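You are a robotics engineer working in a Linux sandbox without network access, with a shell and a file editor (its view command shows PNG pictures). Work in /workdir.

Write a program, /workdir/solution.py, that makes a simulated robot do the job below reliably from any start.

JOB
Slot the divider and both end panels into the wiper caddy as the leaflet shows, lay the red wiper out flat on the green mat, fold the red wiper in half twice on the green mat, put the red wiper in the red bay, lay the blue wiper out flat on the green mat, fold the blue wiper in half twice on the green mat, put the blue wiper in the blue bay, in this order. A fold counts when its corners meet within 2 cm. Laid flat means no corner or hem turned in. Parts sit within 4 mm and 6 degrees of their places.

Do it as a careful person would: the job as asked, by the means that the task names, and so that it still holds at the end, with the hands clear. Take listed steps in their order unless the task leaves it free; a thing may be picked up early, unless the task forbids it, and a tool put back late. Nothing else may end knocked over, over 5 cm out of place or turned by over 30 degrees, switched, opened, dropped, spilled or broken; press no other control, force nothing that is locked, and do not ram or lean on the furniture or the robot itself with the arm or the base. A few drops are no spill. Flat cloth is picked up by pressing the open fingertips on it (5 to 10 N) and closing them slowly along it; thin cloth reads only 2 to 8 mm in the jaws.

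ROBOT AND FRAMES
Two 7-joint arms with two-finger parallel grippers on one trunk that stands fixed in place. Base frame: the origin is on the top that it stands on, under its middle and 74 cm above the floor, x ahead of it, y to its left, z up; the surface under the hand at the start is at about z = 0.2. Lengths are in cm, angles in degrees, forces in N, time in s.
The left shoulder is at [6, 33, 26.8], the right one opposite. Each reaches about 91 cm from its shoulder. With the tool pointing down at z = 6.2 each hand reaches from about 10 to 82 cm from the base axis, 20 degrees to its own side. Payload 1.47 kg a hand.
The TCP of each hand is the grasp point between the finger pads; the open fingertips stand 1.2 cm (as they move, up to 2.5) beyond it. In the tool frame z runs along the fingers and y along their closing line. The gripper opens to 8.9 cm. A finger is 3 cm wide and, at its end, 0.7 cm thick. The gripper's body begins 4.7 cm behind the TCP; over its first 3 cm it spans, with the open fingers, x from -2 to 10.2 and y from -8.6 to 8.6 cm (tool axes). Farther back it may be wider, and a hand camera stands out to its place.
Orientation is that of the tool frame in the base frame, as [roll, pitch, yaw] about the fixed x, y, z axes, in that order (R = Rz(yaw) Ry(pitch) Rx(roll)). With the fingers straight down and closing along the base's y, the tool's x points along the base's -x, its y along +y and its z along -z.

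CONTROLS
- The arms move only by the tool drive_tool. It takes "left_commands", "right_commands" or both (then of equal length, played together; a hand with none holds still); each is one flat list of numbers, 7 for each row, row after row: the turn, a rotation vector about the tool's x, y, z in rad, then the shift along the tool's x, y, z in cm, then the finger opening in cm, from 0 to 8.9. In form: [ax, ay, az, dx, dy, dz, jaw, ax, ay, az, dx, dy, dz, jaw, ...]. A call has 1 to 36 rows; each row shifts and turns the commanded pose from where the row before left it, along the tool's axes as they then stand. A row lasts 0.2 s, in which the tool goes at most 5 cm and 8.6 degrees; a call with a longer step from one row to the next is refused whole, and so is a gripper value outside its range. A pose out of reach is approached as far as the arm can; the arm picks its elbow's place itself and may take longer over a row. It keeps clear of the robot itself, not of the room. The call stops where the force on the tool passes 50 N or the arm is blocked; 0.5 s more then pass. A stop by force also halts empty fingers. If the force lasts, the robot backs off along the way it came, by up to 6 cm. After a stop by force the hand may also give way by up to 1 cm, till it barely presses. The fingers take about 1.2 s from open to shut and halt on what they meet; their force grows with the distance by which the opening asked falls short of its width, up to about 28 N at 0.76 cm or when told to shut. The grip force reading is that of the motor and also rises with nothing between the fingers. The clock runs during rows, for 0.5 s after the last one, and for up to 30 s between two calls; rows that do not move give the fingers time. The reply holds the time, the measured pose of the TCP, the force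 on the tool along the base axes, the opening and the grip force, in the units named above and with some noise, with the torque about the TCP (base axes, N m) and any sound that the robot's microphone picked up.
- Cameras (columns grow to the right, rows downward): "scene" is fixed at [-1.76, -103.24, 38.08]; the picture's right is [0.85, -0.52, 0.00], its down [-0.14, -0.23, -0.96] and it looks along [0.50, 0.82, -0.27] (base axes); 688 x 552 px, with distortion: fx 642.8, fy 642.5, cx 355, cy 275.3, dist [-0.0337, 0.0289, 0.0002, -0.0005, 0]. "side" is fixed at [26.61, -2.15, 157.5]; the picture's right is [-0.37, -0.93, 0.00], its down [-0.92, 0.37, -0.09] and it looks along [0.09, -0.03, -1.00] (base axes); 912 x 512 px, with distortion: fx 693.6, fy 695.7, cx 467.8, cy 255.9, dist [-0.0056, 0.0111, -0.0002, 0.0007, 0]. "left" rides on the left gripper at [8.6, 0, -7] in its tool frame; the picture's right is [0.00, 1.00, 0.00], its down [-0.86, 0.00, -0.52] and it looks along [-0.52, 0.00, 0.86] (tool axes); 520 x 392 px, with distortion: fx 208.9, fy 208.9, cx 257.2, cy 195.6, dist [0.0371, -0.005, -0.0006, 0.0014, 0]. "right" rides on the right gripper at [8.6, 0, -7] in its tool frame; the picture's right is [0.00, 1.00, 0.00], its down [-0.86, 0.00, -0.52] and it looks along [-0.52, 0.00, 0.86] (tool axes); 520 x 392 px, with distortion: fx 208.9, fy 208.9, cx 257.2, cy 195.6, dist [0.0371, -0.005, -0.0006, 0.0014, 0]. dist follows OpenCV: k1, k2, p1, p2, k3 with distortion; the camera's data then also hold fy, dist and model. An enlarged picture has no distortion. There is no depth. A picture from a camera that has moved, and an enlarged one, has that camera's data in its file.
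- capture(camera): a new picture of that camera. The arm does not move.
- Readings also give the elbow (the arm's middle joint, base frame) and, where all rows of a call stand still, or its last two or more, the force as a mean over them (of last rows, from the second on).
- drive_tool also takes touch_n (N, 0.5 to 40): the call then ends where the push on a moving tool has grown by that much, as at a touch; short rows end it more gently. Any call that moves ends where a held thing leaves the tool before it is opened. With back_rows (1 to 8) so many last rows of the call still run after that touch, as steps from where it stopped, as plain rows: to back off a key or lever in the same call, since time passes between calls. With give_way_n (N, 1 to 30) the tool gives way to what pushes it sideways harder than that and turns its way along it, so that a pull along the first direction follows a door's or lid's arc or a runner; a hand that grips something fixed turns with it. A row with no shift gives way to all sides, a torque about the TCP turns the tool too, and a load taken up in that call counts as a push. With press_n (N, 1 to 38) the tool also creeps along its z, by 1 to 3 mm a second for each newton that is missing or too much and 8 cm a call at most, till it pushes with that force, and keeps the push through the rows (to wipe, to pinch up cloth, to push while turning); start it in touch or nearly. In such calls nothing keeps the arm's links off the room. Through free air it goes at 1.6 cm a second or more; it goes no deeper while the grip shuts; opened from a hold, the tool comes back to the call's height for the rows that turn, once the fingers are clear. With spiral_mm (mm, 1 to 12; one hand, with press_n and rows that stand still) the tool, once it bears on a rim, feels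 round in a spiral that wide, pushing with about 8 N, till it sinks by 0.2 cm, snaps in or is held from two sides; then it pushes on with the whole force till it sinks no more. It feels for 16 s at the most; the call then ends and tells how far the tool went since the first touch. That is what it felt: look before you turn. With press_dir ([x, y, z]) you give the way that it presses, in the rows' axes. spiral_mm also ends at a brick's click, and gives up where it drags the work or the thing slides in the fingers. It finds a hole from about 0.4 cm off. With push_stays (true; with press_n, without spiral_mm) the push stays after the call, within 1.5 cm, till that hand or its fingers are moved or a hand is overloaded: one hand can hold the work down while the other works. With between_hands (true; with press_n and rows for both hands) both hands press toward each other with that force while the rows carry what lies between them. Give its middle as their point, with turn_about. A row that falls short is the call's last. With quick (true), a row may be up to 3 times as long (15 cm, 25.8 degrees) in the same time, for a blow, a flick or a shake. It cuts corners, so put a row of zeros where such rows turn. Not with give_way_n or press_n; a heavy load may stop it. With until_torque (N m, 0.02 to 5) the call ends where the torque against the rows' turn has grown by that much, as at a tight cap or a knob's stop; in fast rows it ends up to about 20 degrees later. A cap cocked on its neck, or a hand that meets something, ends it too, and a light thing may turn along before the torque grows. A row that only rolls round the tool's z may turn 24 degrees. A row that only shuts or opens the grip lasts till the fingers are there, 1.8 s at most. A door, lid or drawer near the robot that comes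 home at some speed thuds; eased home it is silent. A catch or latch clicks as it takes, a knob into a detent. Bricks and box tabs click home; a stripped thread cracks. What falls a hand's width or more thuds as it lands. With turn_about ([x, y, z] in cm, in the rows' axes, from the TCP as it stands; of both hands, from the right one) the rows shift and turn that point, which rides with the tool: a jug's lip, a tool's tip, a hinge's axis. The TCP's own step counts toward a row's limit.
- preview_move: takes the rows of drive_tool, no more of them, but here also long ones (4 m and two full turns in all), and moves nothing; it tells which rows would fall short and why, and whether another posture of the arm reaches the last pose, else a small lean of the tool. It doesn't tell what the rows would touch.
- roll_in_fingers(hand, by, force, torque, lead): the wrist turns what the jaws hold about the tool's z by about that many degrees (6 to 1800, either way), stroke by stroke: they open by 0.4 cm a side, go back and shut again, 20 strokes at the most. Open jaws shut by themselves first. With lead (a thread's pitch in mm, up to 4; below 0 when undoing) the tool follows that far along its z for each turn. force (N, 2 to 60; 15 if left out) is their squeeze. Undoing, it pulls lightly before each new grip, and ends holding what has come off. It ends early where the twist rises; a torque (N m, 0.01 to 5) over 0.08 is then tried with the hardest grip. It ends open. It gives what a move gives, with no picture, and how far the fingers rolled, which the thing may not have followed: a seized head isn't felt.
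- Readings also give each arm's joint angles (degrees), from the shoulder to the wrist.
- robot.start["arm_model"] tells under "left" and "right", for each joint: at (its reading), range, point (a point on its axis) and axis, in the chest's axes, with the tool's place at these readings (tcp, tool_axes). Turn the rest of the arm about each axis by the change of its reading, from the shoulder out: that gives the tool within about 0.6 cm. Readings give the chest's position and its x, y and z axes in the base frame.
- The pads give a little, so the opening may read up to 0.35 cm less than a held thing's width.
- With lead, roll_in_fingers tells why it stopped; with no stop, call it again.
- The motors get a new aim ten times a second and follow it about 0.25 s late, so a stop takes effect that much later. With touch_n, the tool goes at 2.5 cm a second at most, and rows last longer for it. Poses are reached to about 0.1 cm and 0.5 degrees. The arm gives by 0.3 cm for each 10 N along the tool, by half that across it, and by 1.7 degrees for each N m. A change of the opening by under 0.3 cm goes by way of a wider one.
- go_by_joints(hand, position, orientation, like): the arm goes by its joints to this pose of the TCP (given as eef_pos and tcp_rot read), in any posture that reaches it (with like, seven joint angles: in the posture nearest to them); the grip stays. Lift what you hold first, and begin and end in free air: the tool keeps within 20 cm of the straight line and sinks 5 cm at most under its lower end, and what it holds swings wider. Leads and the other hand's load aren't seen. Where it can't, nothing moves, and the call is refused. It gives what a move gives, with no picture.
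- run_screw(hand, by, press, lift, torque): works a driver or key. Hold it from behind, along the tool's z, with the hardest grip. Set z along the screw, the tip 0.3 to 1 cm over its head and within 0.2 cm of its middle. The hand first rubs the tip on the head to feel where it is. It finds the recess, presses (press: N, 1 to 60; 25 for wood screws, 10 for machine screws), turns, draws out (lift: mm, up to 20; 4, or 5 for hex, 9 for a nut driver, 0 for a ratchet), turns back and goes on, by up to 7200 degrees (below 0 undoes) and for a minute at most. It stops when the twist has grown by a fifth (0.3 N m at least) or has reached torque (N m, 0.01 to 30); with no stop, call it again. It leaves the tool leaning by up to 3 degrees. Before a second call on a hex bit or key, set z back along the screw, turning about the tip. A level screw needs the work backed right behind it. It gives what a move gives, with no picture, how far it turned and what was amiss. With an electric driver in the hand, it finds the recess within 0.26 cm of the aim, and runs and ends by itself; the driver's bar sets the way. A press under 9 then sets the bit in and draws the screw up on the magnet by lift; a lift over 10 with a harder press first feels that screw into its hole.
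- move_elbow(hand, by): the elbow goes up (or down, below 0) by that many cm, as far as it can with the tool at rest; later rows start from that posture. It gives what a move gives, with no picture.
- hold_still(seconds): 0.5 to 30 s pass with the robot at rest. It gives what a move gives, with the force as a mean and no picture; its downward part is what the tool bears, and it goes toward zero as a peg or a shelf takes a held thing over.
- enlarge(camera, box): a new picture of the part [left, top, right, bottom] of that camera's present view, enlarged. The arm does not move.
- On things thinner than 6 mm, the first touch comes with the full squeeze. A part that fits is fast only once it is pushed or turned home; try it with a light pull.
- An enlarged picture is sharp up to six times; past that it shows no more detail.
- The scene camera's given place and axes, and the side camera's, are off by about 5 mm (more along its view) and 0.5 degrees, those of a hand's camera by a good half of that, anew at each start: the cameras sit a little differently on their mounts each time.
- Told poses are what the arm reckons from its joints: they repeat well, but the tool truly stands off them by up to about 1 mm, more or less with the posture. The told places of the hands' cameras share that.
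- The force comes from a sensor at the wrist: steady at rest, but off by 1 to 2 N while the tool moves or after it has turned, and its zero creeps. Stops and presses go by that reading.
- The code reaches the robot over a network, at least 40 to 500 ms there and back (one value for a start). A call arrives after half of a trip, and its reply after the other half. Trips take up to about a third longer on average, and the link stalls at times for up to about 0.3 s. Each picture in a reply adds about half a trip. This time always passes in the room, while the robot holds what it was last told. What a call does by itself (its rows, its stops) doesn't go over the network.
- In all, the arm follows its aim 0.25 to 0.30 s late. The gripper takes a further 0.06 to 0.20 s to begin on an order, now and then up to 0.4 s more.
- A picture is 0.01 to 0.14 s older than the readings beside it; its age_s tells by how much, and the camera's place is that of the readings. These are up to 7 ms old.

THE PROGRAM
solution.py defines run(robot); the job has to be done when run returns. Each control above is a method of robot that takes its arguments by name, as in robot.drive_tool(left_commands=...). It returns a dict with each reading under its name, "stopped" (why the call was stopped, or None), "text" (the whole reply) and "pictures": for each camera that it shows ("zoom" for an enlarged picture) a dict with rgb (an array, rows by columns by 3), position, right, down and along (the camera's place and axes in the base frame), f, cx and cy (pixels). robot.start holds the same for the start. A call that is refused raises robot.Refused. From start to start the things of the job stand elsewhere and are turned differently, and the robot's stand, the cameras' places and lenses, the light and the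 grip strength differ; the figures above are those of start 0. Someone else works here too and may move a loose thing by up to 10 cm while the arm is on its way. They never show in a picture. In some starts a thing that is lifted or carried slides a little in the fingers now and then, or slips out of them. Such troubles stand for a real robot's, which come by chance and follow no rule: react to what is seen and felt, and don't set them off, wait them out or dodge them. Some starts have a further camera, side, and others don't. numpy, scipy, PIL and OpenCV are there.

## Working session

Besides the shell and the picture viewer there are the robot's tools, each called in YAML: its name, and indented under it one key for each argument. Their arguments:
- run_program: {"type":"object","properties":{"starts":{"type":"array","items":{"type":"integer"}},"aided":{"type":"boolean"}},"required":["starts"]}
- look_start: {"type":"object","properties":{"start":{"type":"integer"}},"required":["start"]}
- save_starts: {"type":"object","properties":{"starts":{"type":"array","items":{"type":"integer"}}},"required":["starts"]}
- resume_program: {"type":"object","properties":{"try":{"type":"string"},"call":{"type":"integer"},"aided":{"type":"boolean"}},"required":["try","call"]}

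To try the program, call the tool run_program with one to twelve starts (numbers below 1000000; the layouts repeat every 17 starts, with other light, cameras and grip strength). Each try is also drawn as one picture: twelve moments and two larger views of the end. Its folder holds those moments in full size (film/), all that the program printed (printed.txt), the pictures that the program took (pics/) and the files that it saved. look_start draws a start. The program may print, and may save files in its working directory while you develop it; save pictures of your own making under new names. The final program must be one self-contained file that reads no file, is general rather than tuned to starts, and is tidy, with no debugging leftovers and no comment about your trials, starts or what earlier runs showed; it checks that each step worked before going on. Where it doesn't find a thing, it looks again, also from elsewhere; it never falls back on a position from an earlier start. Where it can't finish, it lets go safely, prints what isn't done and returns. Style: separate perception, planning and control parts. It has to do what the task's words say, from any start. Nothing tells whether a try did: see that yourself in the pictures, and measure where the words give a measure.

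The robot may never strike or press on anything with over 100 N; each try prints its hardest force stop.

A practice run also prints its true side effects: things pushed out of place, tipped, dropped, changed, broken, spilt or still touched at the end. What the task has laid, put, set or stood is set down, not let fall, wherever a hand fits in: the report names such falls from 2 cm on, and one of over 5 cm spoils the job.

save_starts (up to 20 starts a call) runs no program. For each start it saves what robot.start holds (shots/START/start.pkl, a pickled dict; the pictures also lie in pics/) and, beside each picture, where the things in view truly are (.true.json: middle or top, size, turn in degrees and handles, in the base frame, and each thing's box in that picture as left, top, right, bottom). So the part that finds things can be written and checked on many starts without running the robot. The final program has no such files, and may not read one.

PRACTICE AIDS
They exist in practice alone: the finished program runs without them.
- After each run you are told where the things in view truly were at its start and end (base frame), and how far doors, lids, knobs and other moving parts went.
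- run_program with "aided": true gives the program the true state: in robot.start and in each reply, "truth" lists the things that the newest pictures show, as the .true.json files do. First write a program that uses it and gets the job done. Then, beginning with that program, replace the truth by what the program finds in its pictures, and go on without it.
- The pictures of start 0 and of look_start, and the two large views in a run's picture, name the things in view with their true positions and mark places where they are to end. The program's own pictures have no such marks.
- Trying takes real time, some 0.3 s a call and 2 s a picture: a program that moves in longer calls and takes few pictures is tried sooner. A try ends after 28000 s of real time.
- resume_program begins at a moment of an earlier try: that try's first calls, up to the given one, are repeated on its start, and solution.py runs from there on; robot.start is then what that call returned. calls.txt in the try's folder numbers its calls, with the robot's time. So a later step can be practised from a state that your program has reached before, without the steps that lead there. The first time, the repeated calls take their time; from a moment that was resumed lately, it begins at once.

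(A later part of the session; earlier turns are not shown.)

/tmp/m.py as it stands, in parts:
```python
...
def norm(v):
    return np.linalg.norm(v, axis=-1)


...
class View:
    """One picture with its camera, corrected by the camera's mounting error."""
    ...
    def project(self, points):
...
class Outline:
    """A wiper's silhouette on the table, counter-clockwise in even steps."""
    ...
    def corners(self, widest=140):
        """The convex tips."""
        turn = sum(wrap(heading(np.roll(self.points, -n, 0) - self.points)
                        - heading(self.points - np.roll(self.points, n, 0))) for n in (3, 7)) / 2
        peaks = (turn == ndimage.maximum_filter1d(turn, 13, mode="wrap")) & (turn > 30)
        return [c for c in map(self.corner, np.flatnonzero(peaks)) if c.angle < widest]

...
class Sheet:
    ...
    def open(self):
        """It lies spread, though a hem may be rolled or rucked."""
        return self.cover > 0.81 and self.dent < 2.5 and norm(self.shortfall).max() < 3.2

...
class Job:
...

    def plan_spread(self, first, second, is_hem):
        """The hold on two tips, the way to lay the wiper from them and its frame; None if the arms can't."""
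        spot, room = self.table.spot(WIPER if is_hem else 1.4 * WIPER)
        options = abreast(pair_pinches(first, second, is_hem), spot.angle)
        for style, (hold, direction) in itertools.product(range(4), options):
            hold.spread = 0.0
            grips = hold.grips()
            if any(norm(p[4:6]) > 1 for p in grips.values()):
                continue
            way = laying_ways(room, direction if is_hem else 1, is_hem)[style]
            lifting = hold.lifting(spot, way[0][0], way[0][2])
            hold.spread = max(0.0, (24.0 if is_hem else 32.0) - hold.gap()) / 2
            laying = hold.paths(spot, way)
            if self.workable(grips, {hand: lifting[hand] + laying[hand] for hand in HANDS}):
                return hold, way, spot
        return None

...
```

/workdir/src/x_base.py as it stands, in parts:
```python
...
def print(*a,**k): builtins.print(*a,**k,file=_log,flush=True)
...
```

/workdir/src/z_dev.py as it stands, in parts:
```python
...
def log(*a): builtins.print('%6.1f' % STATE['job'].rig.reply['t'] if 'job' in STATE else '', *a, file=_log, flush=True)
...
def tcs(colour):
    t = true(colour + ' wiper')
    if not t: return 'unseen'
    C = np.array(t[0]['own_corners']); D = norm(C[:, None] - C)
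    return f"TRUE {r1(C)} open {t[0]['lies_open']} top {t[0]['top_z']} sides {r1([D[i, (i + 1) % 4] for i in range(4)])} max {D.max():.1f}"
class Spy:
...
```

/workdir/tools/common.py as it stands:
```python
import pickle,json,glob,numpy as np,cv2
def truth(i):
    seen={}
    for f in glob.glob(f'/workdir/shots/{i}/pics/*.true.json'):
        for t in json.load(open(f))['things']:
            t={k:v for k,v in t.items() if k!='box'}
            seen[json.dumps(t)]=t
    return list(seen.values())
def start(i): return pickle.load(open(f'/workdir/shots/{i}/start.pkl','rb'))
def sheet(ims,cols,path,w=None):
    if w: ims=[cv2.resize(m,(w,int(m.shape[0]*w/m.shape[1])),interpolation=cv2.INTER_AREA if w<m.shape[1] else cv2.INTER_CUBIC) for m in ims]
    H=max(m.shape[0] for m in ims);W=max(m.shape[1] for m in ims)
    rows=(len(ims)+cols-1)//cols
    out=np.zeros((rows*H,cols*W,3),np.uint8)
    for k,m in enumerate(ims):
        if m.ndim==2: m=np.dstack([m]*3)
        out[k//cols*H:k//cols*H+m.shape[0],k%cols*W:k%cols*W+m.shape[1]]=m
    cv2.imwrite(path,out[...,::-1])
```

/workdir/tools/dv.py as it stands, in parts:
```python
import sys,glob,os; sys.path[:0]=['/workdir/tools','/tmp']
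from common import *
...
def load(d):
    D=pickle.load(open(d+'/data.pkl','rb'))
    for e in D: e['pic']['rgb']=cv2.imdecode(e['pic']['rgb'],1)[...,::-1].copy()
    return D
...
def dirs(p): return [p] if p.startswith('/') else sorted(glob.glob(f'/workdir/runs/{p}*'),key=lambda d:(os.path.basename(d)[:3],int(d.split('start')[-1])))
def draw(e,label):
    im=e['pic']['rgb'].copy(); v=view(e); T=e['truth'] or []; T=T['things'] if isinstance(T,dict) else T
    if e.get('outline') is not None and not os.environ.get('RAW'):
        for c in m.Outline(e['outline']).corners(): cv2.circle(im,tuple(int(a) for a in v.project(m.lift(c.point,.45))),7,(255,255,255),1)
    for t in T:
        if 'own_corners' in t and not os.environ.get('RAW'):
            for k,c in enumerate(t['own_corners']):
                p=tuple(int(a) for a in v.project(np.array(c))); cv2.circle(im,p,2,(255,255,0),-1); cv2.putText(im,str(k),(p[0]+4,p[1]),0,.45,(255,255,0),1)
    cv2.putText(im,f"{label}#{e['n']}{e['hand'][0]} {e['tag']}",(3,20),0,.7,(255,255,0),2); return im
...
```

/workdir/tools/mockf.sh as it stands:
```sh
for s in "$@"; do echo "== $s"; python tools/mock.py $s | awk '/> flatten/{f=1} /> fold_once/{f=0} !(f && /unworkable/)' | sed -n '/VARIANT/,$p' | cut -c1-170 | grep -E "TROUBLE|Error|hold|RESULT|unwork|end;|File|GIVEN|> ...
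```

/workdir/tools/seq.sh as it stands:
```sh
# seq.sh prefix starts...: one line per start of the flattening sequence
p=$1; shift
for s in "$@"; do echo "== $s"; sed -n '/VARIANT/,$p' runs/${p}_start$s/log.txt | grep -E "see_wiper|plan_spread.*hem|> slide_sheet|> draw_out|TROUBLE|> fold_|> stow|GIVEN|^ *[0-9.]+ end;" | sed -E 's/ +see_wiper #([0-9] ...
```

```bash
cd /workdir && for s in 0 1 2 3 4 5 6 7 9 12 14 16; do echo "== $s"; grep -E "RESULT|LIFT|VARIANT|  hold " runs/029_start$s/log.txt | cut -c1-210; done | head -120
```

```text
== 0
 156.2 VARIANT red V1 [] (-13.0, 23.0)
 329.6    hold 1 {'left': ([24.9, 10.4], 0.0, False, 271), 'right': ([25.1, -12.9], 0.0, False, -269)} clear 12.9
 383.7 RESULT fold1 V1 #30 GAPS [0.5, 0.9, 27.0, 27.2, 27.6, 27.8] box [13.8, 28.6] area 363 TRUE [[27.7, -15.7, 0.3], [27.6, 11.5, 0.4], [28.1, 11.3, 0.5], [28.3, -16.3, 0.4]] open 0.48 top 1.9 sides [27.2, 0.
 383.7    hold 92 {'right': ([29.8, -13.1], 12.0, True, 2), 'left': ([39.0, -12.8], 12.0, False, 182)} clear 3.0
 623.4    hold -2 {'left': ([24.4, 10.6], 0.0, False, 268), 'right': ([23.8, -13.0], 0.0, False, -272)} clear 13.2
 680.5 RESULT fold1 V1 #50 GAPS [0.6, 0.7, 27.4, 27.4, 27.6, 27.6] box [13.8, 28.3] area 380 TRUE [[27.6, -14.9, 0.5], [27.8, 12.5, 1.0], [27.7, 12.7, 0.3], [27.0, -14.9, 0.3]] open 0.51 top 1.4 sides [27.4, 0.
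 680.5    hold -90 {'left': ([29.6, 10.0], 12.0, True, 0), 'right': ([38.8, 10.0], 12.0, False, -180)} clear 3.0
 708.2   LIFT V1 #52 hem 1.08 spine 0.19 corners [[1.7, -6.3, 5.2], [-1.3, -5.3, 0.3]] gap 5.8
 739.6 RESULT fold2 V1 #58 GAPS [1.5, 10.3, 14.1, 15.5, 16.3, 17.7] box [12.4, 16.3] area 173 TRUE [[29.6, 6.6, 0.3], [31.0, 6.1, 0.5], [44.6, -2.7, 2.0], [45.0, 7.6, 1.4]] open 0.23 top 5.7 sides [1.5, 16.3, 1
 768.9 RESULT bay (-13.0, 23.0) #63 GAPS [3.9, 8.9, 13.2, 14.1, 17.0, 18.1] TRUE [[27.3, -38.0, 0.7], [29.0, -34.5, 0.9], [40.8, -48.0, 3.4], [41.3, -39.4, 1.3]] open 0.25 top 6.6 sides [3.9, 18.1, 8.9, 14.1] m
== 1
 357.1 VARIANT red V2 ['V5', 'V1'] (-13.0, 23.0)
== 2
 169.8 VARIANT red V3 [] (-13.0, 23.0)
 447.5    hold 1 {'left': ([24.9, 28.4], 0.0, False, 271), 'right': ([25.4, 4.6], 0.0, False, -269)} clear 13.4
 505.1 RESULT fold1 V3 #41 GAPS [0.7, 1.0, 27.2, 27.4, 27.6, 27.8] box [14.0, 28.3] area 387 TRUE [[27.9, 2.3, 0.3], [27.9, 29.5, 0.5], [28.5, 29.9, 0.6], [28.7, 2.1, 0.8]] open 0.53 top 1.4 sides [27.2, 0.7, 2
 505.1    hold 88 {'left': ([30.3, 4.8], 12.0, True, -2), 'right': ([39.9, 4.4], 12.0, False, -182)} clear 3.5
 533.1   LIFT V3 #43 hem 0.48 spine 0.45 corners [[2.3, 5.9, 5.9], [2.3, 7.0, 5.1]] gap 1.4
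 565.7 RESULT fold2 V3 #49 GAPS [0.8, 0.9, 0.9, 1.0, 1.6, 1.9] box [14.3, 14.3] area 194 TRUE [[28.2, 0.2, 1.0], [28.1, -0.5, 0.3], [27.7, 0.3, 0.4], [28.6, 0.7, 1.7]] open 0.26 top 2.5 sides [1.0, 0.9, 1.6, 0.
 595.9 RESULT bay (-13.0, 23.0) #54 GAPS [0.5, 1.1, 1.3, 1.6, 2.1, 2.5] TRUE [[25.7, -20.7, 1.5], [25.8, -21.9, 1.0], [25.3, -22.1, 0.9], [26.4, -20.3, 2.3]] open 0.26 top 3.0 sides [1.3, 0.5, 2.5, 1.1] max 2.5
== 3
 179.4 VARIANT red V1 ['V3', 'V5'] (-7.0, 23.0)
 464.9    hold -2 {'left': ([26.6, 12.5], 0.0, False, 268), 'right': ([25.7, -11.7], 0.0, False, -272)} clear 13.8
 515.1 RESULT fold1 V1 #39 GAPS [2.0, 3.5, 25.2, 26.2, 27.2, 28.1] box [13.7, 28.6] area 366 TRUE [[31.0, 12.6, 0.8], [27.7, 11.7, 0.3], [29.4, -15.4, 0.3], [28.8, -13.5, 0.7]] open 0.49 top 2.6 sides [3.5, 27.
 515.1    hold -82 {'left': ([30.1, 9.3], 16.0, True, 8), 'right': ([38.6, 10.5], 9.0, False, -172)} clear 2.5
 626.0    hold -6 {'left': ([27.5, 12.6], 0.0, False, 264), 'right': ([24.9, -10.9], 0.0, False, -276)} clear 13.2
 689.3 RESULT fold1 V1 #52 GAPS [1.2, 1.4, 26.3, 26.8, 27.0, 27.5] box [13.4, 28.8] area 349 TRUE [[29.8, 10.7, 0.7], [28.6, 11.4, 0.3], [30.0, -16.1, 0.3], [29.2, -15.6, 1.0]] open 0.46 top 3.0 sides [1.4, 27.
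 689.3    hold 89 {'right': ([31.1, -12.8], 12.0, True, -1), 'left': ([40.4, -13.0], 12.0, False, 179)} clear 3.1
 715.0   LIFT V3 #54 hem 0.39 spine 0.27 corners [[1.7, 5.4, 3.8], [2.1, 5.8, 5.6]] gap 1.9
 729.8 RESULT probe V3 #56 GAPS [1.7, 2.9, 21.9, 23.0, 24.8, 25.9] TRUE [[30.1, 10.3, 0.7], [28.9, 11.4, 0.3], [30.4, -11.6, 0.3], [30.4, -14.5, 0.3]] open 0.44 top 3.1 sides [1.7, 23.0, 2.9, 24.8] max 25.9
== 4
 180.7 VARIANT red V2 [] (-7.0, 23.0)
== 5
 181.7 VARIANT red V3 ['V1', 'V5'] (-7.0, 23.0)
== 6
 227.0 VARIANT red V1 [] (-13.0, 23.0)
== 7
== 9
 205.7 VARIANT red V3 [] (-13.0, 23.0)
 661.2    hold 177 {'left': ([43.3, -1.6], 0.0, False, 267), 'right': ([42.2, -24.7], 0.0, False, -273)} clear 12.8
 729.6 RESULT fold1 V3 #57 GAPS [0.6, 0.9, 27.0, 27.4, 27.7, 28.1] box [13.9, 28.5] area 380 TRUE [[39.9, -25.4, 0.5], [39.4, -25.0, 0.6], [39.8, 2.7, 0.4], [40.3, 2.0, 0.3]] open 0.5 top 1.8 sides [0.6, 27.7, 
 729.6    hold 89 {'left': ([37.7, -22.6], 12.0, True, 179), 'right': ([28.3, -22.5], 12.0, False, -1)} clear 3.2
== 12
 164.6 VARIANT red V1 ['V3', 'V5'] (-7.0, 23.0)
== 14
 205.0 VARIANT red V2 [] (-7.0, 23.0)
 519.3    hold 0 {'left': ([26.2, 5.8], 0.0, False, 270), 'right': ([26.0, -18.1], 0.0, False, -270)} clear 13.5
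 577.5 RESULT fold1 V2 #48 GAPS [1.3, 1.8, 27.2, 27.3, 27.4, 27.4] box [14.0, 28.2] area 383 TRUE [[28.8, -19.6, 0.6], [29.6, 7.6, 1.0], [27.9, 7.7, 0.5], [27.5, -19.7, 0.3]] open 0.53 top 2.5 sides [27.2, 1.8,
 577.5    hold 270 {'left': ([29.6, 5.1], 18.0, True, 0), 'right': ([39.4, 5.1], 6.0, False, -180)} clear 3.7
 602.0   LIFT V2 #50 hem 0.2 spine 0.32 corners [[0.9, -5.8, 3.9], [0.6, -4.0, 4.0]] gap 1.8
 637.2 RESULT fold2 V2 #56 GAPS [1.5, 1.6, 1.7, 1.9, 2.5, 3.2] box [14.2, 15.1] area 196 TRUE [[28.8, 4.4, 0.5], [32.0, 4.9, 0.7], [30.3, 4.5, 0.6], [29.8, 5.8, 1.3]] open 0.27 top 2.5 sides [3.2, 1.7, 1.6, 1.9
 665.2 RESULT bay (-7.0, 23.0) #61 GAPS [1.3, 1.8, 3.4, 3.4, 4.5, 4.9] TRUE [[26.1, -41.4, 0.7], [29.9, -39.6, 2.2], [28.2, -39.6, 2.7], [25.2, -40.8, 1.5]] open 0.25 top 3.6 sides [4.5, 1.8, 3.4, 1.3] max 4.9
== 16
 172.4 VARIANT red V3 ['V1', 'V5'] (-7.0, 23.0)
 400.5    hold 2 {'left': ([25.1, 12.2], 0.0, False, 272), 'right': ([25.8, -11.8], 0.0, False, -268)} clear 13.7
 459.7 RESULT fold1 V3 #37 GAPS [0.8, 1.4, 26.6, 27.1, 27.4, 27.9] box [13.9, 28.3] area 365 TRUE [[27.5, -14.5, 0.3], [27.5, 12.9, 0.3], [28.6, 12.1, 0.7], [27.9, -15.0, 0.7]] open 0.48 top 2.8 sides [27.4, 1.
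 459.7    hold 91 {'right': ([29.5, -12.1], 12.0, True, 1), 'left': ([38.9, -11.8], 12.0, False, 181)} clear 3.2
 960.2    hold 0 {'left': ([26.0, 11.8], 0.0, False, 270), 'right': ([26.1, -12.3], 0.0, False, -270)} clear 13.7
1011.8 RESULT fold1 V3 #76 GAPS [1.6, 1.7, 25.8, 26.3, 27.4, 27.9] box [13.9, 29.0] area 382 TRUE [[28.9, -14.0, 1.2], [27.2, 12.2, 0.4], [27.4, 13.8, 0.3], [27.4, -13.6, 0.4]] open 0.5 top 2.1 sides [26.3, 1.6
1011.8    hold 269 {'left': ([29.4, 11.1], 12.0, True, -1), 'right': ([38.5, 11.0], 12.0, False, -181)} clear 2.9
1039.8   LIFT V1 #78 hem 0.36 spine 0.36 corners [[2.0, -5.5, 7.8], [1.0, -6.3, 4.9]] gap 3.2
1055.1 RESULT probe V1 #80 GAPS [2.0, 2.7, 24.1, 24.7, 26.5, 27.2] TRUE [[28.7, -13.1, 0.6], [28.0, 11.6, 1.4], [28.0, 14.1, 0.3], [26.8, -12.4, 0.4]] open 0.47 top 2.9 sides [24.7, 2.7, 26.5, 2.0] max 27.2
1055.1    hold 85 {'right': ([29.2, -9.4], 12.0, True, -5), 'left': ([38.8, -10.2], 12.0, False, 175)} clear 3.5
1078.9   LIFT V5 #82 hem 0.31 spine 0.28 corners [[1.0, 5.9, 4.4], [0.9, 4.6, 4.4]] gap 1.3
1094.5 RESULT probe V5 #84 GAPS [0.6, 2.6, 20.4, 20.7, 22.8, 23.0] TRUE [[28.9, -8.9, 0.3], [27.9, 11.7, 1.4], [28.0, 14.1, 0.3], [28.3, -8.7, 0.3]] open 0.41 top 3.2 sides [20.7, 2.6, 22.8, 0.6] max 23.0
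1094.5    hold 255 {'left': ([28.9, 10.9], 12.0, True, -15), 'right': ([38.1, 8.4], 12.0, False, -195)} clear 3.3
1116.5   LIFT V3 #86 hem 0.39 spine 0.48 corners [[1.7, -5.6, 7.7], [1.0, -6.0, 4.1]] gap 3.7
1152.8 RESULT fold2 V3 #92 GAPS [1.9, 2.3, 2.4, 3.2, 4.2, 4.4] box [13.7, 15.3] area 174 TRUE [[30.2, 6.4, 0.3], [29.1, 3.9, 3.8], [28.7, 4.6, 0.7], [27.9, 6.3, 0.6]] open 0.24 top 4.2 sides [4.4, 3.2, 1.9, 2.3
1183.3 RESULT bay (-7.0, 23.0) #97 GAPS [1.3, 3.1, 3.4, 3.5, 3.9, 4.6] TRUE [[27.1, -32.5, 0.7], [27.6, -32.1, 4.0], [29.4, -30.0, 2.6], [25.8, -32.4, 1.0]] open 0.24 top 4.6 sides [3.4, 3.1, 4.6, 1.3] max 4.6
```

```bash
cd /workdir && python tools/dv.py 4 1800 029_start2:41-54
```

```text
14
```

View /workdir/v/a.png

```text
read_image /workdir/v/a.png failed: ret.returncode=1, ret.stderr=b'convert: the picture is 7200x5732 pixels; each side may be at most 4096\n'
```

```bash
cd /workdir && python tools/dv.py 4 480 029_start2:41-54
```

```text
14
```

View /workdir/v/a.png

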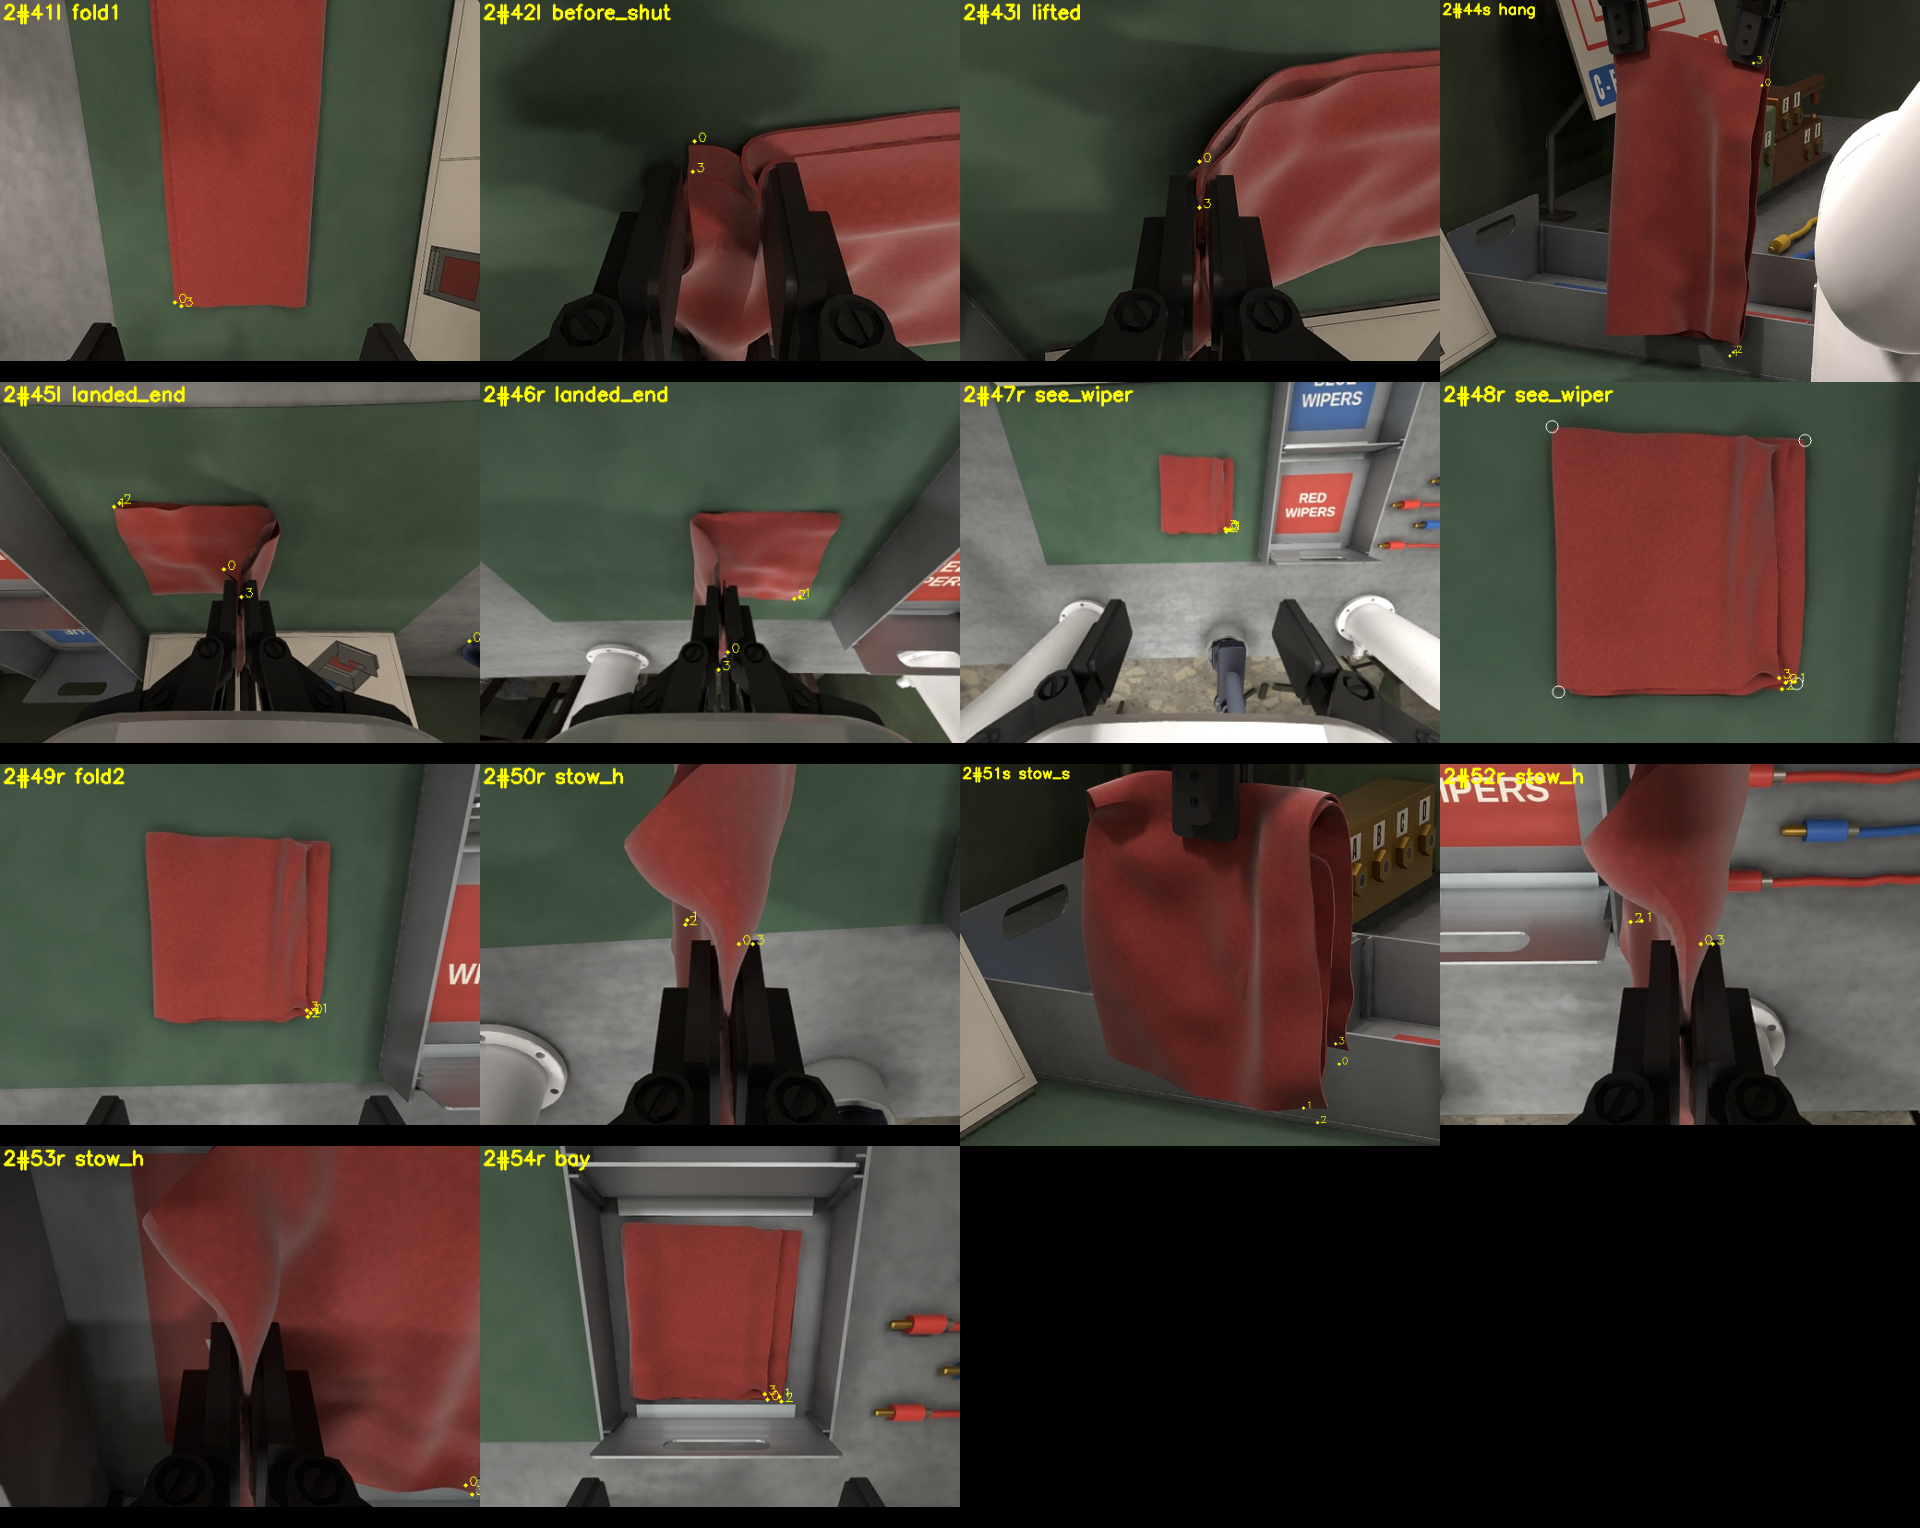

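```bash
cd /workdir && cat > /tmp/q9.py <<'E'
import glob,pickle,os,collections
c=collections.Counter(); n=collections.Counter()
for d in sorted(glob.glob('runs/0*')):
    f=d+'/data.pkl'
    if os.path.exists(f):
        try: D=pickle.load(open(f,'rb'))
        except Exception as e: continue
        n[d[5:8]]+=1
        c[d[5:8]]+=sum(1 for e in D if isinstance(e,dict) and e.get('outline') is not None)
print({k:(n[k],c[k]) for k in n})
E
python /tmp/q9.py; sh tools/seq.sh 029 0 1 2 3 4 5 6 9 12 14 16 | cut -c1-1500
```

```text
{'007': (6, 0), '025': (12, 129), '026': (12, 0), '027': (12, 63), '028': (12, 126), '029': (12, 175), '030': (1, 0)}
== 0
#17 0.23;KITE;#19 0.42;P off 0.1 2.6 D;#21 0.51;P off 2.3 0.3 H;#23 0.878[1.0,0.6,0.6,1.3][25.1,26.7] s2.1;SL5.7;#25 0.996[0.3,0.4,0.2,0.4][27.4,27.2] s0.7;> fold_once red;#29 0.48;> fold_again red;! fold_again a pose was out of reach;GIVEN UP a pose was out of reach;#32 0.48;P off 12.8 11.7 H;#34 0.55;P off 0.5 0.1 H;#37 0.51;P off 9.9 11.1 H;#39 0.67;P off 0.3 0.3 H;#41 0.956[1.0,0.3,0.7,1.6][26.8,26.8] s0.8;SL2.5;#43 1.005[0.4,0.2,0.5,0.2][27.4,27.5] s0.2;SL3.5;#45 1.003[0.3,0.2,0.2,0.2][27.6,27.5] s0.3;> fold_once red;#49 0.50;> fold_again red;#57 0.22;> stow red;end; real 1917;
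== 1
#29 0.31;KITE;#31 0.29;P off 0.1 3.3 D;#33 0.34;KITE;#35 0.48;P off 4.0 3.9 D;#37 0.38;P off 4.9 0.6 H;! spread a pose was out of reach;#39 0.28;KITE;#41 0.39;P off 0.1 5.3 D;#43 0.40;P off 1.7 0.3 H;#45 0.814[0.4,1.2,2.2,2.5][21.9,25.4] s5.2;P off 0.2 0.1 H;#47 0.856[0.3,1.6,1.1,0.8][23.3,25.5] s3.1;P off 1.1 0.5 H;#49 0.943[1.6,0.5,0.6,0.8][26.3,25.7] s2.0;P off 0.0 0.1 H;#51 0.886[0.6,1.4,1.4,0.4][23.7,26.6] s2.3;SL-6.4;! slide_sheet stopped in row 7 (right hand): the arm was;#53 0.943[0.5,1.5,0.9,0.6][25.5,26.7] s1.5;P off 0.0 0.0 H;#55 0.918[0.5,0.3,1.0,0.9][25.5,26.7] s1.9;SL4.9;#58 0.976[0.8,0.6,0.5,0.5][27.2,26.7] s1.0;P off 0.2 0.2 H;#60 0.885[0.5,1.3,0.3,0.4][23.8,27.5] s2.2;SL-6.1;! slide_sheet stopped in row 9 (right hand): the arm was;! flatten the red wiper does not come to lie flat;GIVEN UP the red wiper does not come to lie flat;end; real 2369;
== 2
#18 0.22;KITE;#20 0.43;P off 0.1 0.2 D;#22 0.43;P off 0.6 0.2 H;#24 0.862[0.7,0.5,1.6,1.3][25.0,26.7] s2.2;SL6.4;#27 0.950[0.2,0.3,1.1,0.4][26.8,27.2] s1.1;SL2.2;#30 0.972[0.2,0.5,0.8,0.2][27.4,27.3] s0.6;P off 0.4 0.2 H;#32 0.884[0.7,0.7,0.5,0.1][24.5,28.4] s2.0;SL-5.4;#34 0.995[0.2,0.1,0.6,0.3][27.5,27.2] s0.3;SL2.0;#36 0.998[0.2,0.6,0.6,0.3][27.8,27.1] s0.4;> fold_once red;#40 0.51;> fold_again red;#48 0.25;> stow red;end; real 1359;
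== 3
#20 0.22;KITE;#22 0.29;P off 0.5 0.2 D;#24 0.33;KITE;#26 0.57;P off 2.6 0.4 D;#28 0.43;P off 5.7 0.8 H;#30 0.73;P off 0.2 0.3 H;#32 0.861[0.9,1.6,1.6,0.5][24.6,26.7] s2.0;SL-5.3;#34 0.993[0.5,0.5,0.5,0.4][27.3,27.6] s0.3;> fold_once red;#38 0.48;> fold_again red;! fold_again stopped in row 5 (right hand): the held thi;GIVEN UP stopped in row 5 (right hand): the held thing l;#41 0.49;P off 0.2 0.1 H;#44 0.929[1.9,0.4,0.3,1.0][25.4,26.6] s2.3;SL4.9;#47 0.994[0.5,0.2,0.3,0.4][27.5,27.4] s0.3;> fold_once red;#51 0.46;> fold_again red;#56 0.42;> fold_again red;! fold_again the hands do not reach the end of the wiper;GIVEN UP the hands do not reach the end of the wiper;end; real 1730;
== 4
#17 0.15;KITE;#19 0.33;P off 0.6 0.1 D;#21 0.37;P off 0.4 2.5 H;! tauten stopped in row 4 (left hand): the held thing le;! spread stopped in row 4 (left hand): the held thing le;#23 0.20;KITE;#26 0.30;KITE;#28 0.40;P off 0.4 0.2 D;#30 0.42;P off 0.2 0.4 H;#32 0.46;P off 0.3 0.4 H;#35 0.44;KITE;#38 0.44;P off 0.5 1.8 D;#40 0.37;P off 0.4 0.2 H;#42 0.69;P off 1.4 0.5 H;#44 0.850[0.7,0.6,0.7,0.3][23.6,27.1] s2.4;SL-6.7;#47 0.980[0.6,0.5,0.3,0.3][27.2,27.3] s0.9;SL-2.5;#49 0.985[0.5,0.5,0.2,0.4][27.3,27.4] s0.8;SL-2.5;! slide_sheet the hem of the wiper is out of reach;#51 0.985[0.5,0.4,0.3,0.3][27.3,27.3] s0.8;P off 0.3 0.7 H;! flatten the red wiper does not come to lie flat;GIVEN UP the red wiper does not come to lie flat;end; real 2200;
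== 5
#18 0.18;KITE;#20 0.38;P off 0.4 0.4 D;#22 0.50;KITE;#24 0.52;P off 0.4 0.3 D;#26 0.65;P off 0.4 7.5 D;#28 0.52;P off 3.0 7.5 D;#30 0.33;P off 2.1 0.5 H;#34 0.63;P off 2.2 0.5 H;#36 0.900[0.2,0.3,2.9,0.5][25.1,25.6] s2.4;P off 2.9 0.3 H;#38 0.880[0.5,0.7,0.4,2.5][23.3,27.6] s2.3;SL6.7;#41 0.969[0.3,0.8,3.1,0.2][27.0,25.5] s2.3;P off 0.9 0.1 H;#43 0.891[0.3,1.6,2.6,0.5][23.7,26.2] s3.1;P off 2.9 0.2 H;#45 0.923[0.5,0.7,0.1,1.2][25.1,27.3] s2.4;SL2.9;#47 0.972[0.6,0.5,0.2,0.3][26.9,27.3] s1.0;SL-2.5;#49 0.996[0.6,0.6,0.3,0.4][27.5,27.4] s0.3;P off 0.2 0.2 H;#51 0.861[0.7,1.4,0.2,0.2][24.4,27.4] s1.8;SL-5.6;! flatten the red wiper does not come to lie flat;GIVEN UP the red wiper does not come to lie flat;end; real 1914;
== 6
#22 0.20;KITE;#24 0.42;P off 0.1 2.2 D;#26 0.39;P off 0.2 0.6 H;#28 0.75;P off 1.5 0.1 H;#30 0.816[0.7,2.9,0.7,1.1][22.6,25.2] s3.8;P off 0.9 0.5 H;! spread stopped in row 7 (left hand): the held thing le;#32 0.77;P off 3.5 0.1 H;! spread a pose was out of reach;#35 0.813[1.6,0.8,1.8,1.3][24.2,24.3] s3.7;KITE;#37 0.55;P off 0.0 1.4 D;#39 0.53;P off 2.3 4.1 H;#41 0.70;P off 1.1 0.4 H;#43 0.810[0.9,1.7,0.7,1.3][21.3,26.5] s4.8;P off 0.3 0.6 H;#45 0.851[1.2,1.3,1.2,0.9][23.2,26.9] s2.7;SL3.0;#47 0.928[0.7,0.9,0.8,1.3][25.8,26.8] s1.5;P off 0.1 0.1 H;#49 0.917[0.5,2.2,1.0,0.3][24.4,27.0] s1.9;SL-5.6;#52 0.949[0.3,0.8,0.9,2.4][27.2,26.5] s0.7;SL1.6;#54 0.983[0.3,0.3,0.8,1.3][27.5,26.9] s0.4;KITE;! flatten the red wiper does not come to lie flat;GIVEN UP the red wiper does not come to lie flat;end; real 2066;
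== 9
#18 0.18;KITE;#20 0.33;P off 0.2 4.1 D;#22 0.47;P off 0.4 0.5 H;#24 0.907[0.7,0.4,0.5,1.1][25.6,26.8] s1.7;SL4.7;#27 0.962[0.5,0.4,0.4,0.1][27.1,26.5] s1.0;SL-2.5;#29 0.978[0.6,0.4,0.2,0.2][27.4,26.6] s1.0;SL-1.5;#32 0.973[0.6,0.4,0.3,0.2][27.4,26.5] s1.1;P off 0.1 0.3 H;! spread stopped in row 9 (right hand): the force on the;#34 0.919[0.4,1.7,0.4,0.2][24.6,27.3] s2.4;SL5.0;#37 0.961[0.4,0.3,0.4,0.2][26.8,27.0] s1.0;SL-2.5;#41 0.984[0.7,0.3,0.2,0.2][27.1,27.4] s0.6;SL1.7;#44 0.967[0.4,0.3,0.2,0.1][27.1,27.0] s0.7;SL0.9;#47 0.961[0.4,0.5,0.2,0.2][27.1,27.0] s0.8;P off 0.4 0.2 H;#49 0.894[0.3,0.3,0.5,0.3][24.3,27.9] s2.0;SL-5.6;#52 0.972[0.5,0.4,0.3,0.2][26.8,27.0] s0.6;> fold_once red;#56 0.50;> fold_again red;! fold_again a pose was out of reach;GIVEN UP a pose was out of reach;end; real 1593;
== 12
#17 0.18;KITE;#19 0.34;P off 0.6 0.8 D;#22 0.26;P off 0.5 6.8 H;#24 0.29;P off 0.4 4.9 H;#27 0.25;P off 3.4 4.1 H;#29 0.29;P off 2.4 1.5 D;#33 0.26;P off 2.8 0.7 H;#35 0.24;P off 0.1 3.9 D;#37 0.32;KITE;#39 0.61;P off 0.3 2.8 D;#41 0.52;KITE;#43 0.43;P off 0.3 0.7 D;#45 0.47;P off 0.1 0.1 H;! spread a pose was out of reach;#49 0.46;KITE;#51 0.37;P off 0.2 0.0 D;#53 0.42;P off 0.2 3.4 H;! spread a pose was out of reach;! flatten the red wiper does not come to lie flat;GIVEN UP the red wiper does not come to lie flat;end; real 2361;
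== 14
#21 0.22;KITE;#23 0.27;P off 0.4 4.7 D;#25 0.32;P off 0.2 0.5 H;#27 0.70;P off 0.8 0.6 H;#30 0.886[1.4,2.2,0.9,0.4][23.6,27.0] s2.9;SL-7.0;#33 0.992[0.3,1.1,0.2,0.3][26.8,27.3] s1.3;SL-2.5;#36 0.990[0.4,1.0,0.2,0.3][26.8,27.3] s1.1;SL-1.6;#39 0.993[0.4,1.0,0.3,0.4][27.0,27.3] s1.1;P off 0.2 0.3 H;#41 0.880[0.7,1.1,0.2,1.2][23.8,27.6] s2.2;SL6.3;#43 1.002[0.2,0.2,0.2,0.5][27.6,27.7] s0.2;> fold_once red;#47 0.50;> fold_again red;#55 0.26;> stow red;end; real 1599;
== 16
#17 0.16;KITE;#19 0.39;P off 0.1 4.0 D;#21 0.47;P off 0.1 0.2 H;#23 0.837[0.6,0.3,1.2,0.6][23.2,27.5] s3.0;SL6.8;#26 0.966[0.3,1.5,0.3,0.2][27.5,27.1] s0.5;SL-2.5;#28 0.983[0.2,1.2,0.2,0.4][27.7,27.3] s0.4;SL-2.4;#30 0.991[0.3,0.2,0.3,0.3][27.4,27.4] s0.3;SL4.5;#32 1.012[0.2,0.4,0.2,0.2][27.8,27.7] s0.3;> fold_once red;#36 0.48;> fold_again red;! fold_again a pose was out of reach;GIVEN UP a pose was out of reach;#39 0.48;P off 13.4 11.3 H;#42 0.56;P off 0.3 0.3 H;#44 0.54;P off 0.2 9.3 H;#46 0.73;P off 1.6 0.1 H;#48 0.884[0.7,0.3,0.5,0.9][23.7,27.9] s2.0;SL6.1;#51 0.997[0.4,0.2,0.4,0.9][26.8,27.8] s0.6;SL2.5;#54 1.001[0.3,0.3,0.4,0.5][27.2,27.5] s0.3;SL1.1;#56 1.006[0.3,0.2,0.5,0.5][27.3,27.4] s0.3;P off 0.3 0.3 H;#58 0.887[0.2,0.6,0.5,0.5][24.1,27.6] s2.1;SL-5.9;#60 1.004[0.4,0.5,0.3,1.4][26.8,27.4] s1.0;SL1.9;#63 1.001[0.2,0.4,0.3,1.2][27.2,27.4] s0.5;P off 1.3 0.3 H;! spread a pose was out of reach;#65 1.000[0.2,0.4,0.3,1.4][27.1,27.4] s0.6;P off 1.0 0.1 H;#67 0.928[0.3,0.2,2.6,0.6][25.6,25.9] s1.8;P off 0.3 0.2 H;#69 0.891[0.4,0.5,0.5,0.2][24.2,28.0] s2.0;SL-5.6;#71 1.013[0.3,0.1,0.3,0.4][27.6,27.5] s0.2;> fold_once red;#75 0.50;> fold_again red;#80 0.44;> fold_again red;#84 0.40;> fold_again red;#91 0.23;> stow red;end; real 2848;
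```

```bash
cd /workdir && cat > tools/states.py <<'E'
import sys,re,glob,os; sys.path[:0]=['/workdir/tools','/tmp']
from dv import *
def states(prefixes):
    out=[]
    for p in prefixes:
        for d in dirs(p):
            if not os.path.exists(d+'/data.pkl'): continue
            D={e['n']:e for e in pickle.load(open(d+'/data.pkl','rb')) if e.get('outline') is not None}
            last=None; act=None; prev=None
            for l in open(d+'/log.txt'):
                k=re.search(r'see_wiper #(\d+)',l)
                if k and int(k[1]) in D:
                    e=D[int(k[1])]; T=e['truth'] or []; T=T['things'] if isinstance(T,dict) else T
                    t=[t for t in T if t['name']==e.get('colour','red')+' wiper']
                    s=dict(run=os.path.basename(d),n=e['n'],e=e,act=act,prev=prev,C=np.array(t[0]['own_corners']) if t else None,o=m.Outline(e['outline']),open=t[0]['lies_open'] if t else None,top=t[0]['top_z'] if t else None)
                    if prev is not None: prev['next']=s
                    out.append(s); prev=s; act=('same',)
                elif '> draw_out' in l: act=('K',)
                elif '> slide_sheet' in l: act=('S',float(l.split()[-1]) if re.match(r'-?\d',l.split()[-1]) else 0)
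                elif '> fold' in l or '> stow' in l: act=('F',)
                elif '> flatten' in l: act=('start',)
                elif 'plan_spread' in l and 'NONE' not in l:
                    k=re.search(r'off ([\d.]+) ([\d.]+).*hem (\w+)',l)
                    if k: act=('H' if k[3]=='True' else 'D',float(k[1]),float(k[2]),l.strip())
                elif 'TROUBLE' in l and act: act=('T',)+act
    return out
def crop(s,label='',px=11,half=22):
    e=s['e']; pic=dict(e['pic']); 
    if pic['rgb'].ndim<3: pic['rgb']=cv2.imdecode(pic['rgb'],1)[...,::-1].copy()
    v=m.View(pic,e['hand'],e['err']); c=s['o'].middle; g=np.arange(-half,half,1/px)
    X,Y=np.meshgrid(-g,-g,indexing='ij'); P=np.stack([X+c[0],Y+c[1],0*X+.6],-1); uv=v.project(P).astype('f4')
    im=cv2.remap(pic['rgb'],uv,None,cv2.INTER_LINEAR); im=np.uint8(255*(im/255)**.75)
    f=lambda p:(int((c[1]-p[1]+half)*px),int((c[0]-p[0]+half)*px))
    if s['C'] is not None and not os.environ.get('RAW'):
        for k,p in enumerate(s['C']): cv2.circle(im,f(p),3,(255,255,0),-1); cv2.putText(im,str(k),(f(p)[0]+5,f(p)[1]),0,.55,(255,255,0),1)
    cv2.putText(im,f"{s['run'][1:3]}s{s['run'].split('start')[1]}#{s['n']} {label}",(3,18),0,.6,(255,255,0),2); return im
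E
cat > /tmp/q10.py <<'E'
import sys; sys.path[:0]=['/workdir/tools']
from states import *
S=states(['025','027','028','029']); print(len(S))
def exposed(s,tol=.9):
    tips=s['o'].corners()
    return [min([m.norm(t.point-c[:2]) for t in tips] or [9])<tol for c in s['C']]
import collections
G=collections.defaultdict(list)
for s in S:
    if s['C'] is None or not s['act']: continue
    a=s['act']; k=a[0]
    if k in 'HD': k+=str(int(a[1]<1.2)+int(a[2]<1.2))
    if k=='K': k+='_heap' if s['prev'] and s['prev']['act'] and s['prev']['act'][0]=='start' else '_later'
    ex=exposed(s); adj=any(ex[i] and ex[(i+1)%4] for i in range(4))
    G[k].append((s['o'].area/27.5**2,sum(ex),adj))
for k in sorted(G):
    A=np.array(G[k],float); print(k,len(A),'cover',np.percentile(A[:,0],[10,50,90]).round(2),'exposed',np.bincount(A[:,1].astype(int),minlength=5),'adjacent pair',A[:,2].mean().round(2))
pickle.dump(S,open('/tmp/S.pkl','wb'))
ims=[crop(s,f"{s['act'][1]} {s['act'][2]}",px=7) for s in S if s['act'] and s['act'][0]=='D']
print(len(ims)); sheet(ims[-42:],7,'/workdir/v/a.png',290)
E
python /tmp/q10.py
```

```text
493
D0 3 cover [0.28 0.33 0.38] exposed [0 1 2 0 0] adjacent pair 0.33
D1 20 cover [0.32 0.43 0.53] exposed [1 7 5 7 0] adjacent pair 0.5
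D2 10 cover [0.33 0.42 0.52] exposed [0 3 5 2 0] adjacent pair 0.6
F 18 cover [0.25 0.48 0.51] exposed [0 2 9 3 4] adjacent pair 0.78
H0 8 cover [0.33 0.57 0.75] exposed [1 1 3 1 2] adjacent pair 0.75
H1 31 cover [0.3  0.73 0.88] exposed [ 0  8  8 14  1] adjacent pair 0.65
H2 61 cover [0.69 0.85 0.91] exposed [ 0  3 20 25 13] adjacent pair 0.82
K_heap 28 cover [0.3  0.39 0.44] exposed [ 0 10 15  3  0] adjacent pair 0.32
K_later 79 cover [0.3  0.41 0.56] exposed [ 5 45 19 10  0] adjacent pair 0.27
S 55 cover [0.96 0.98 1.  ] exposed [ 0  0  2  7 46] adjacent pair 0.98
T 83 cover [0.23 0.43 0.89] exposed [ 6 23 32 18  4] adjacent pair 0.54
same 59 cover [0.41 0.79 0.92] exposed [ 2 11 30 16  0] adjacent pair 0.71
start 38 cover [0.16 0.21 0.31] exposed [ 0  2 18 17  1] adjacent pair 0.66
33
```

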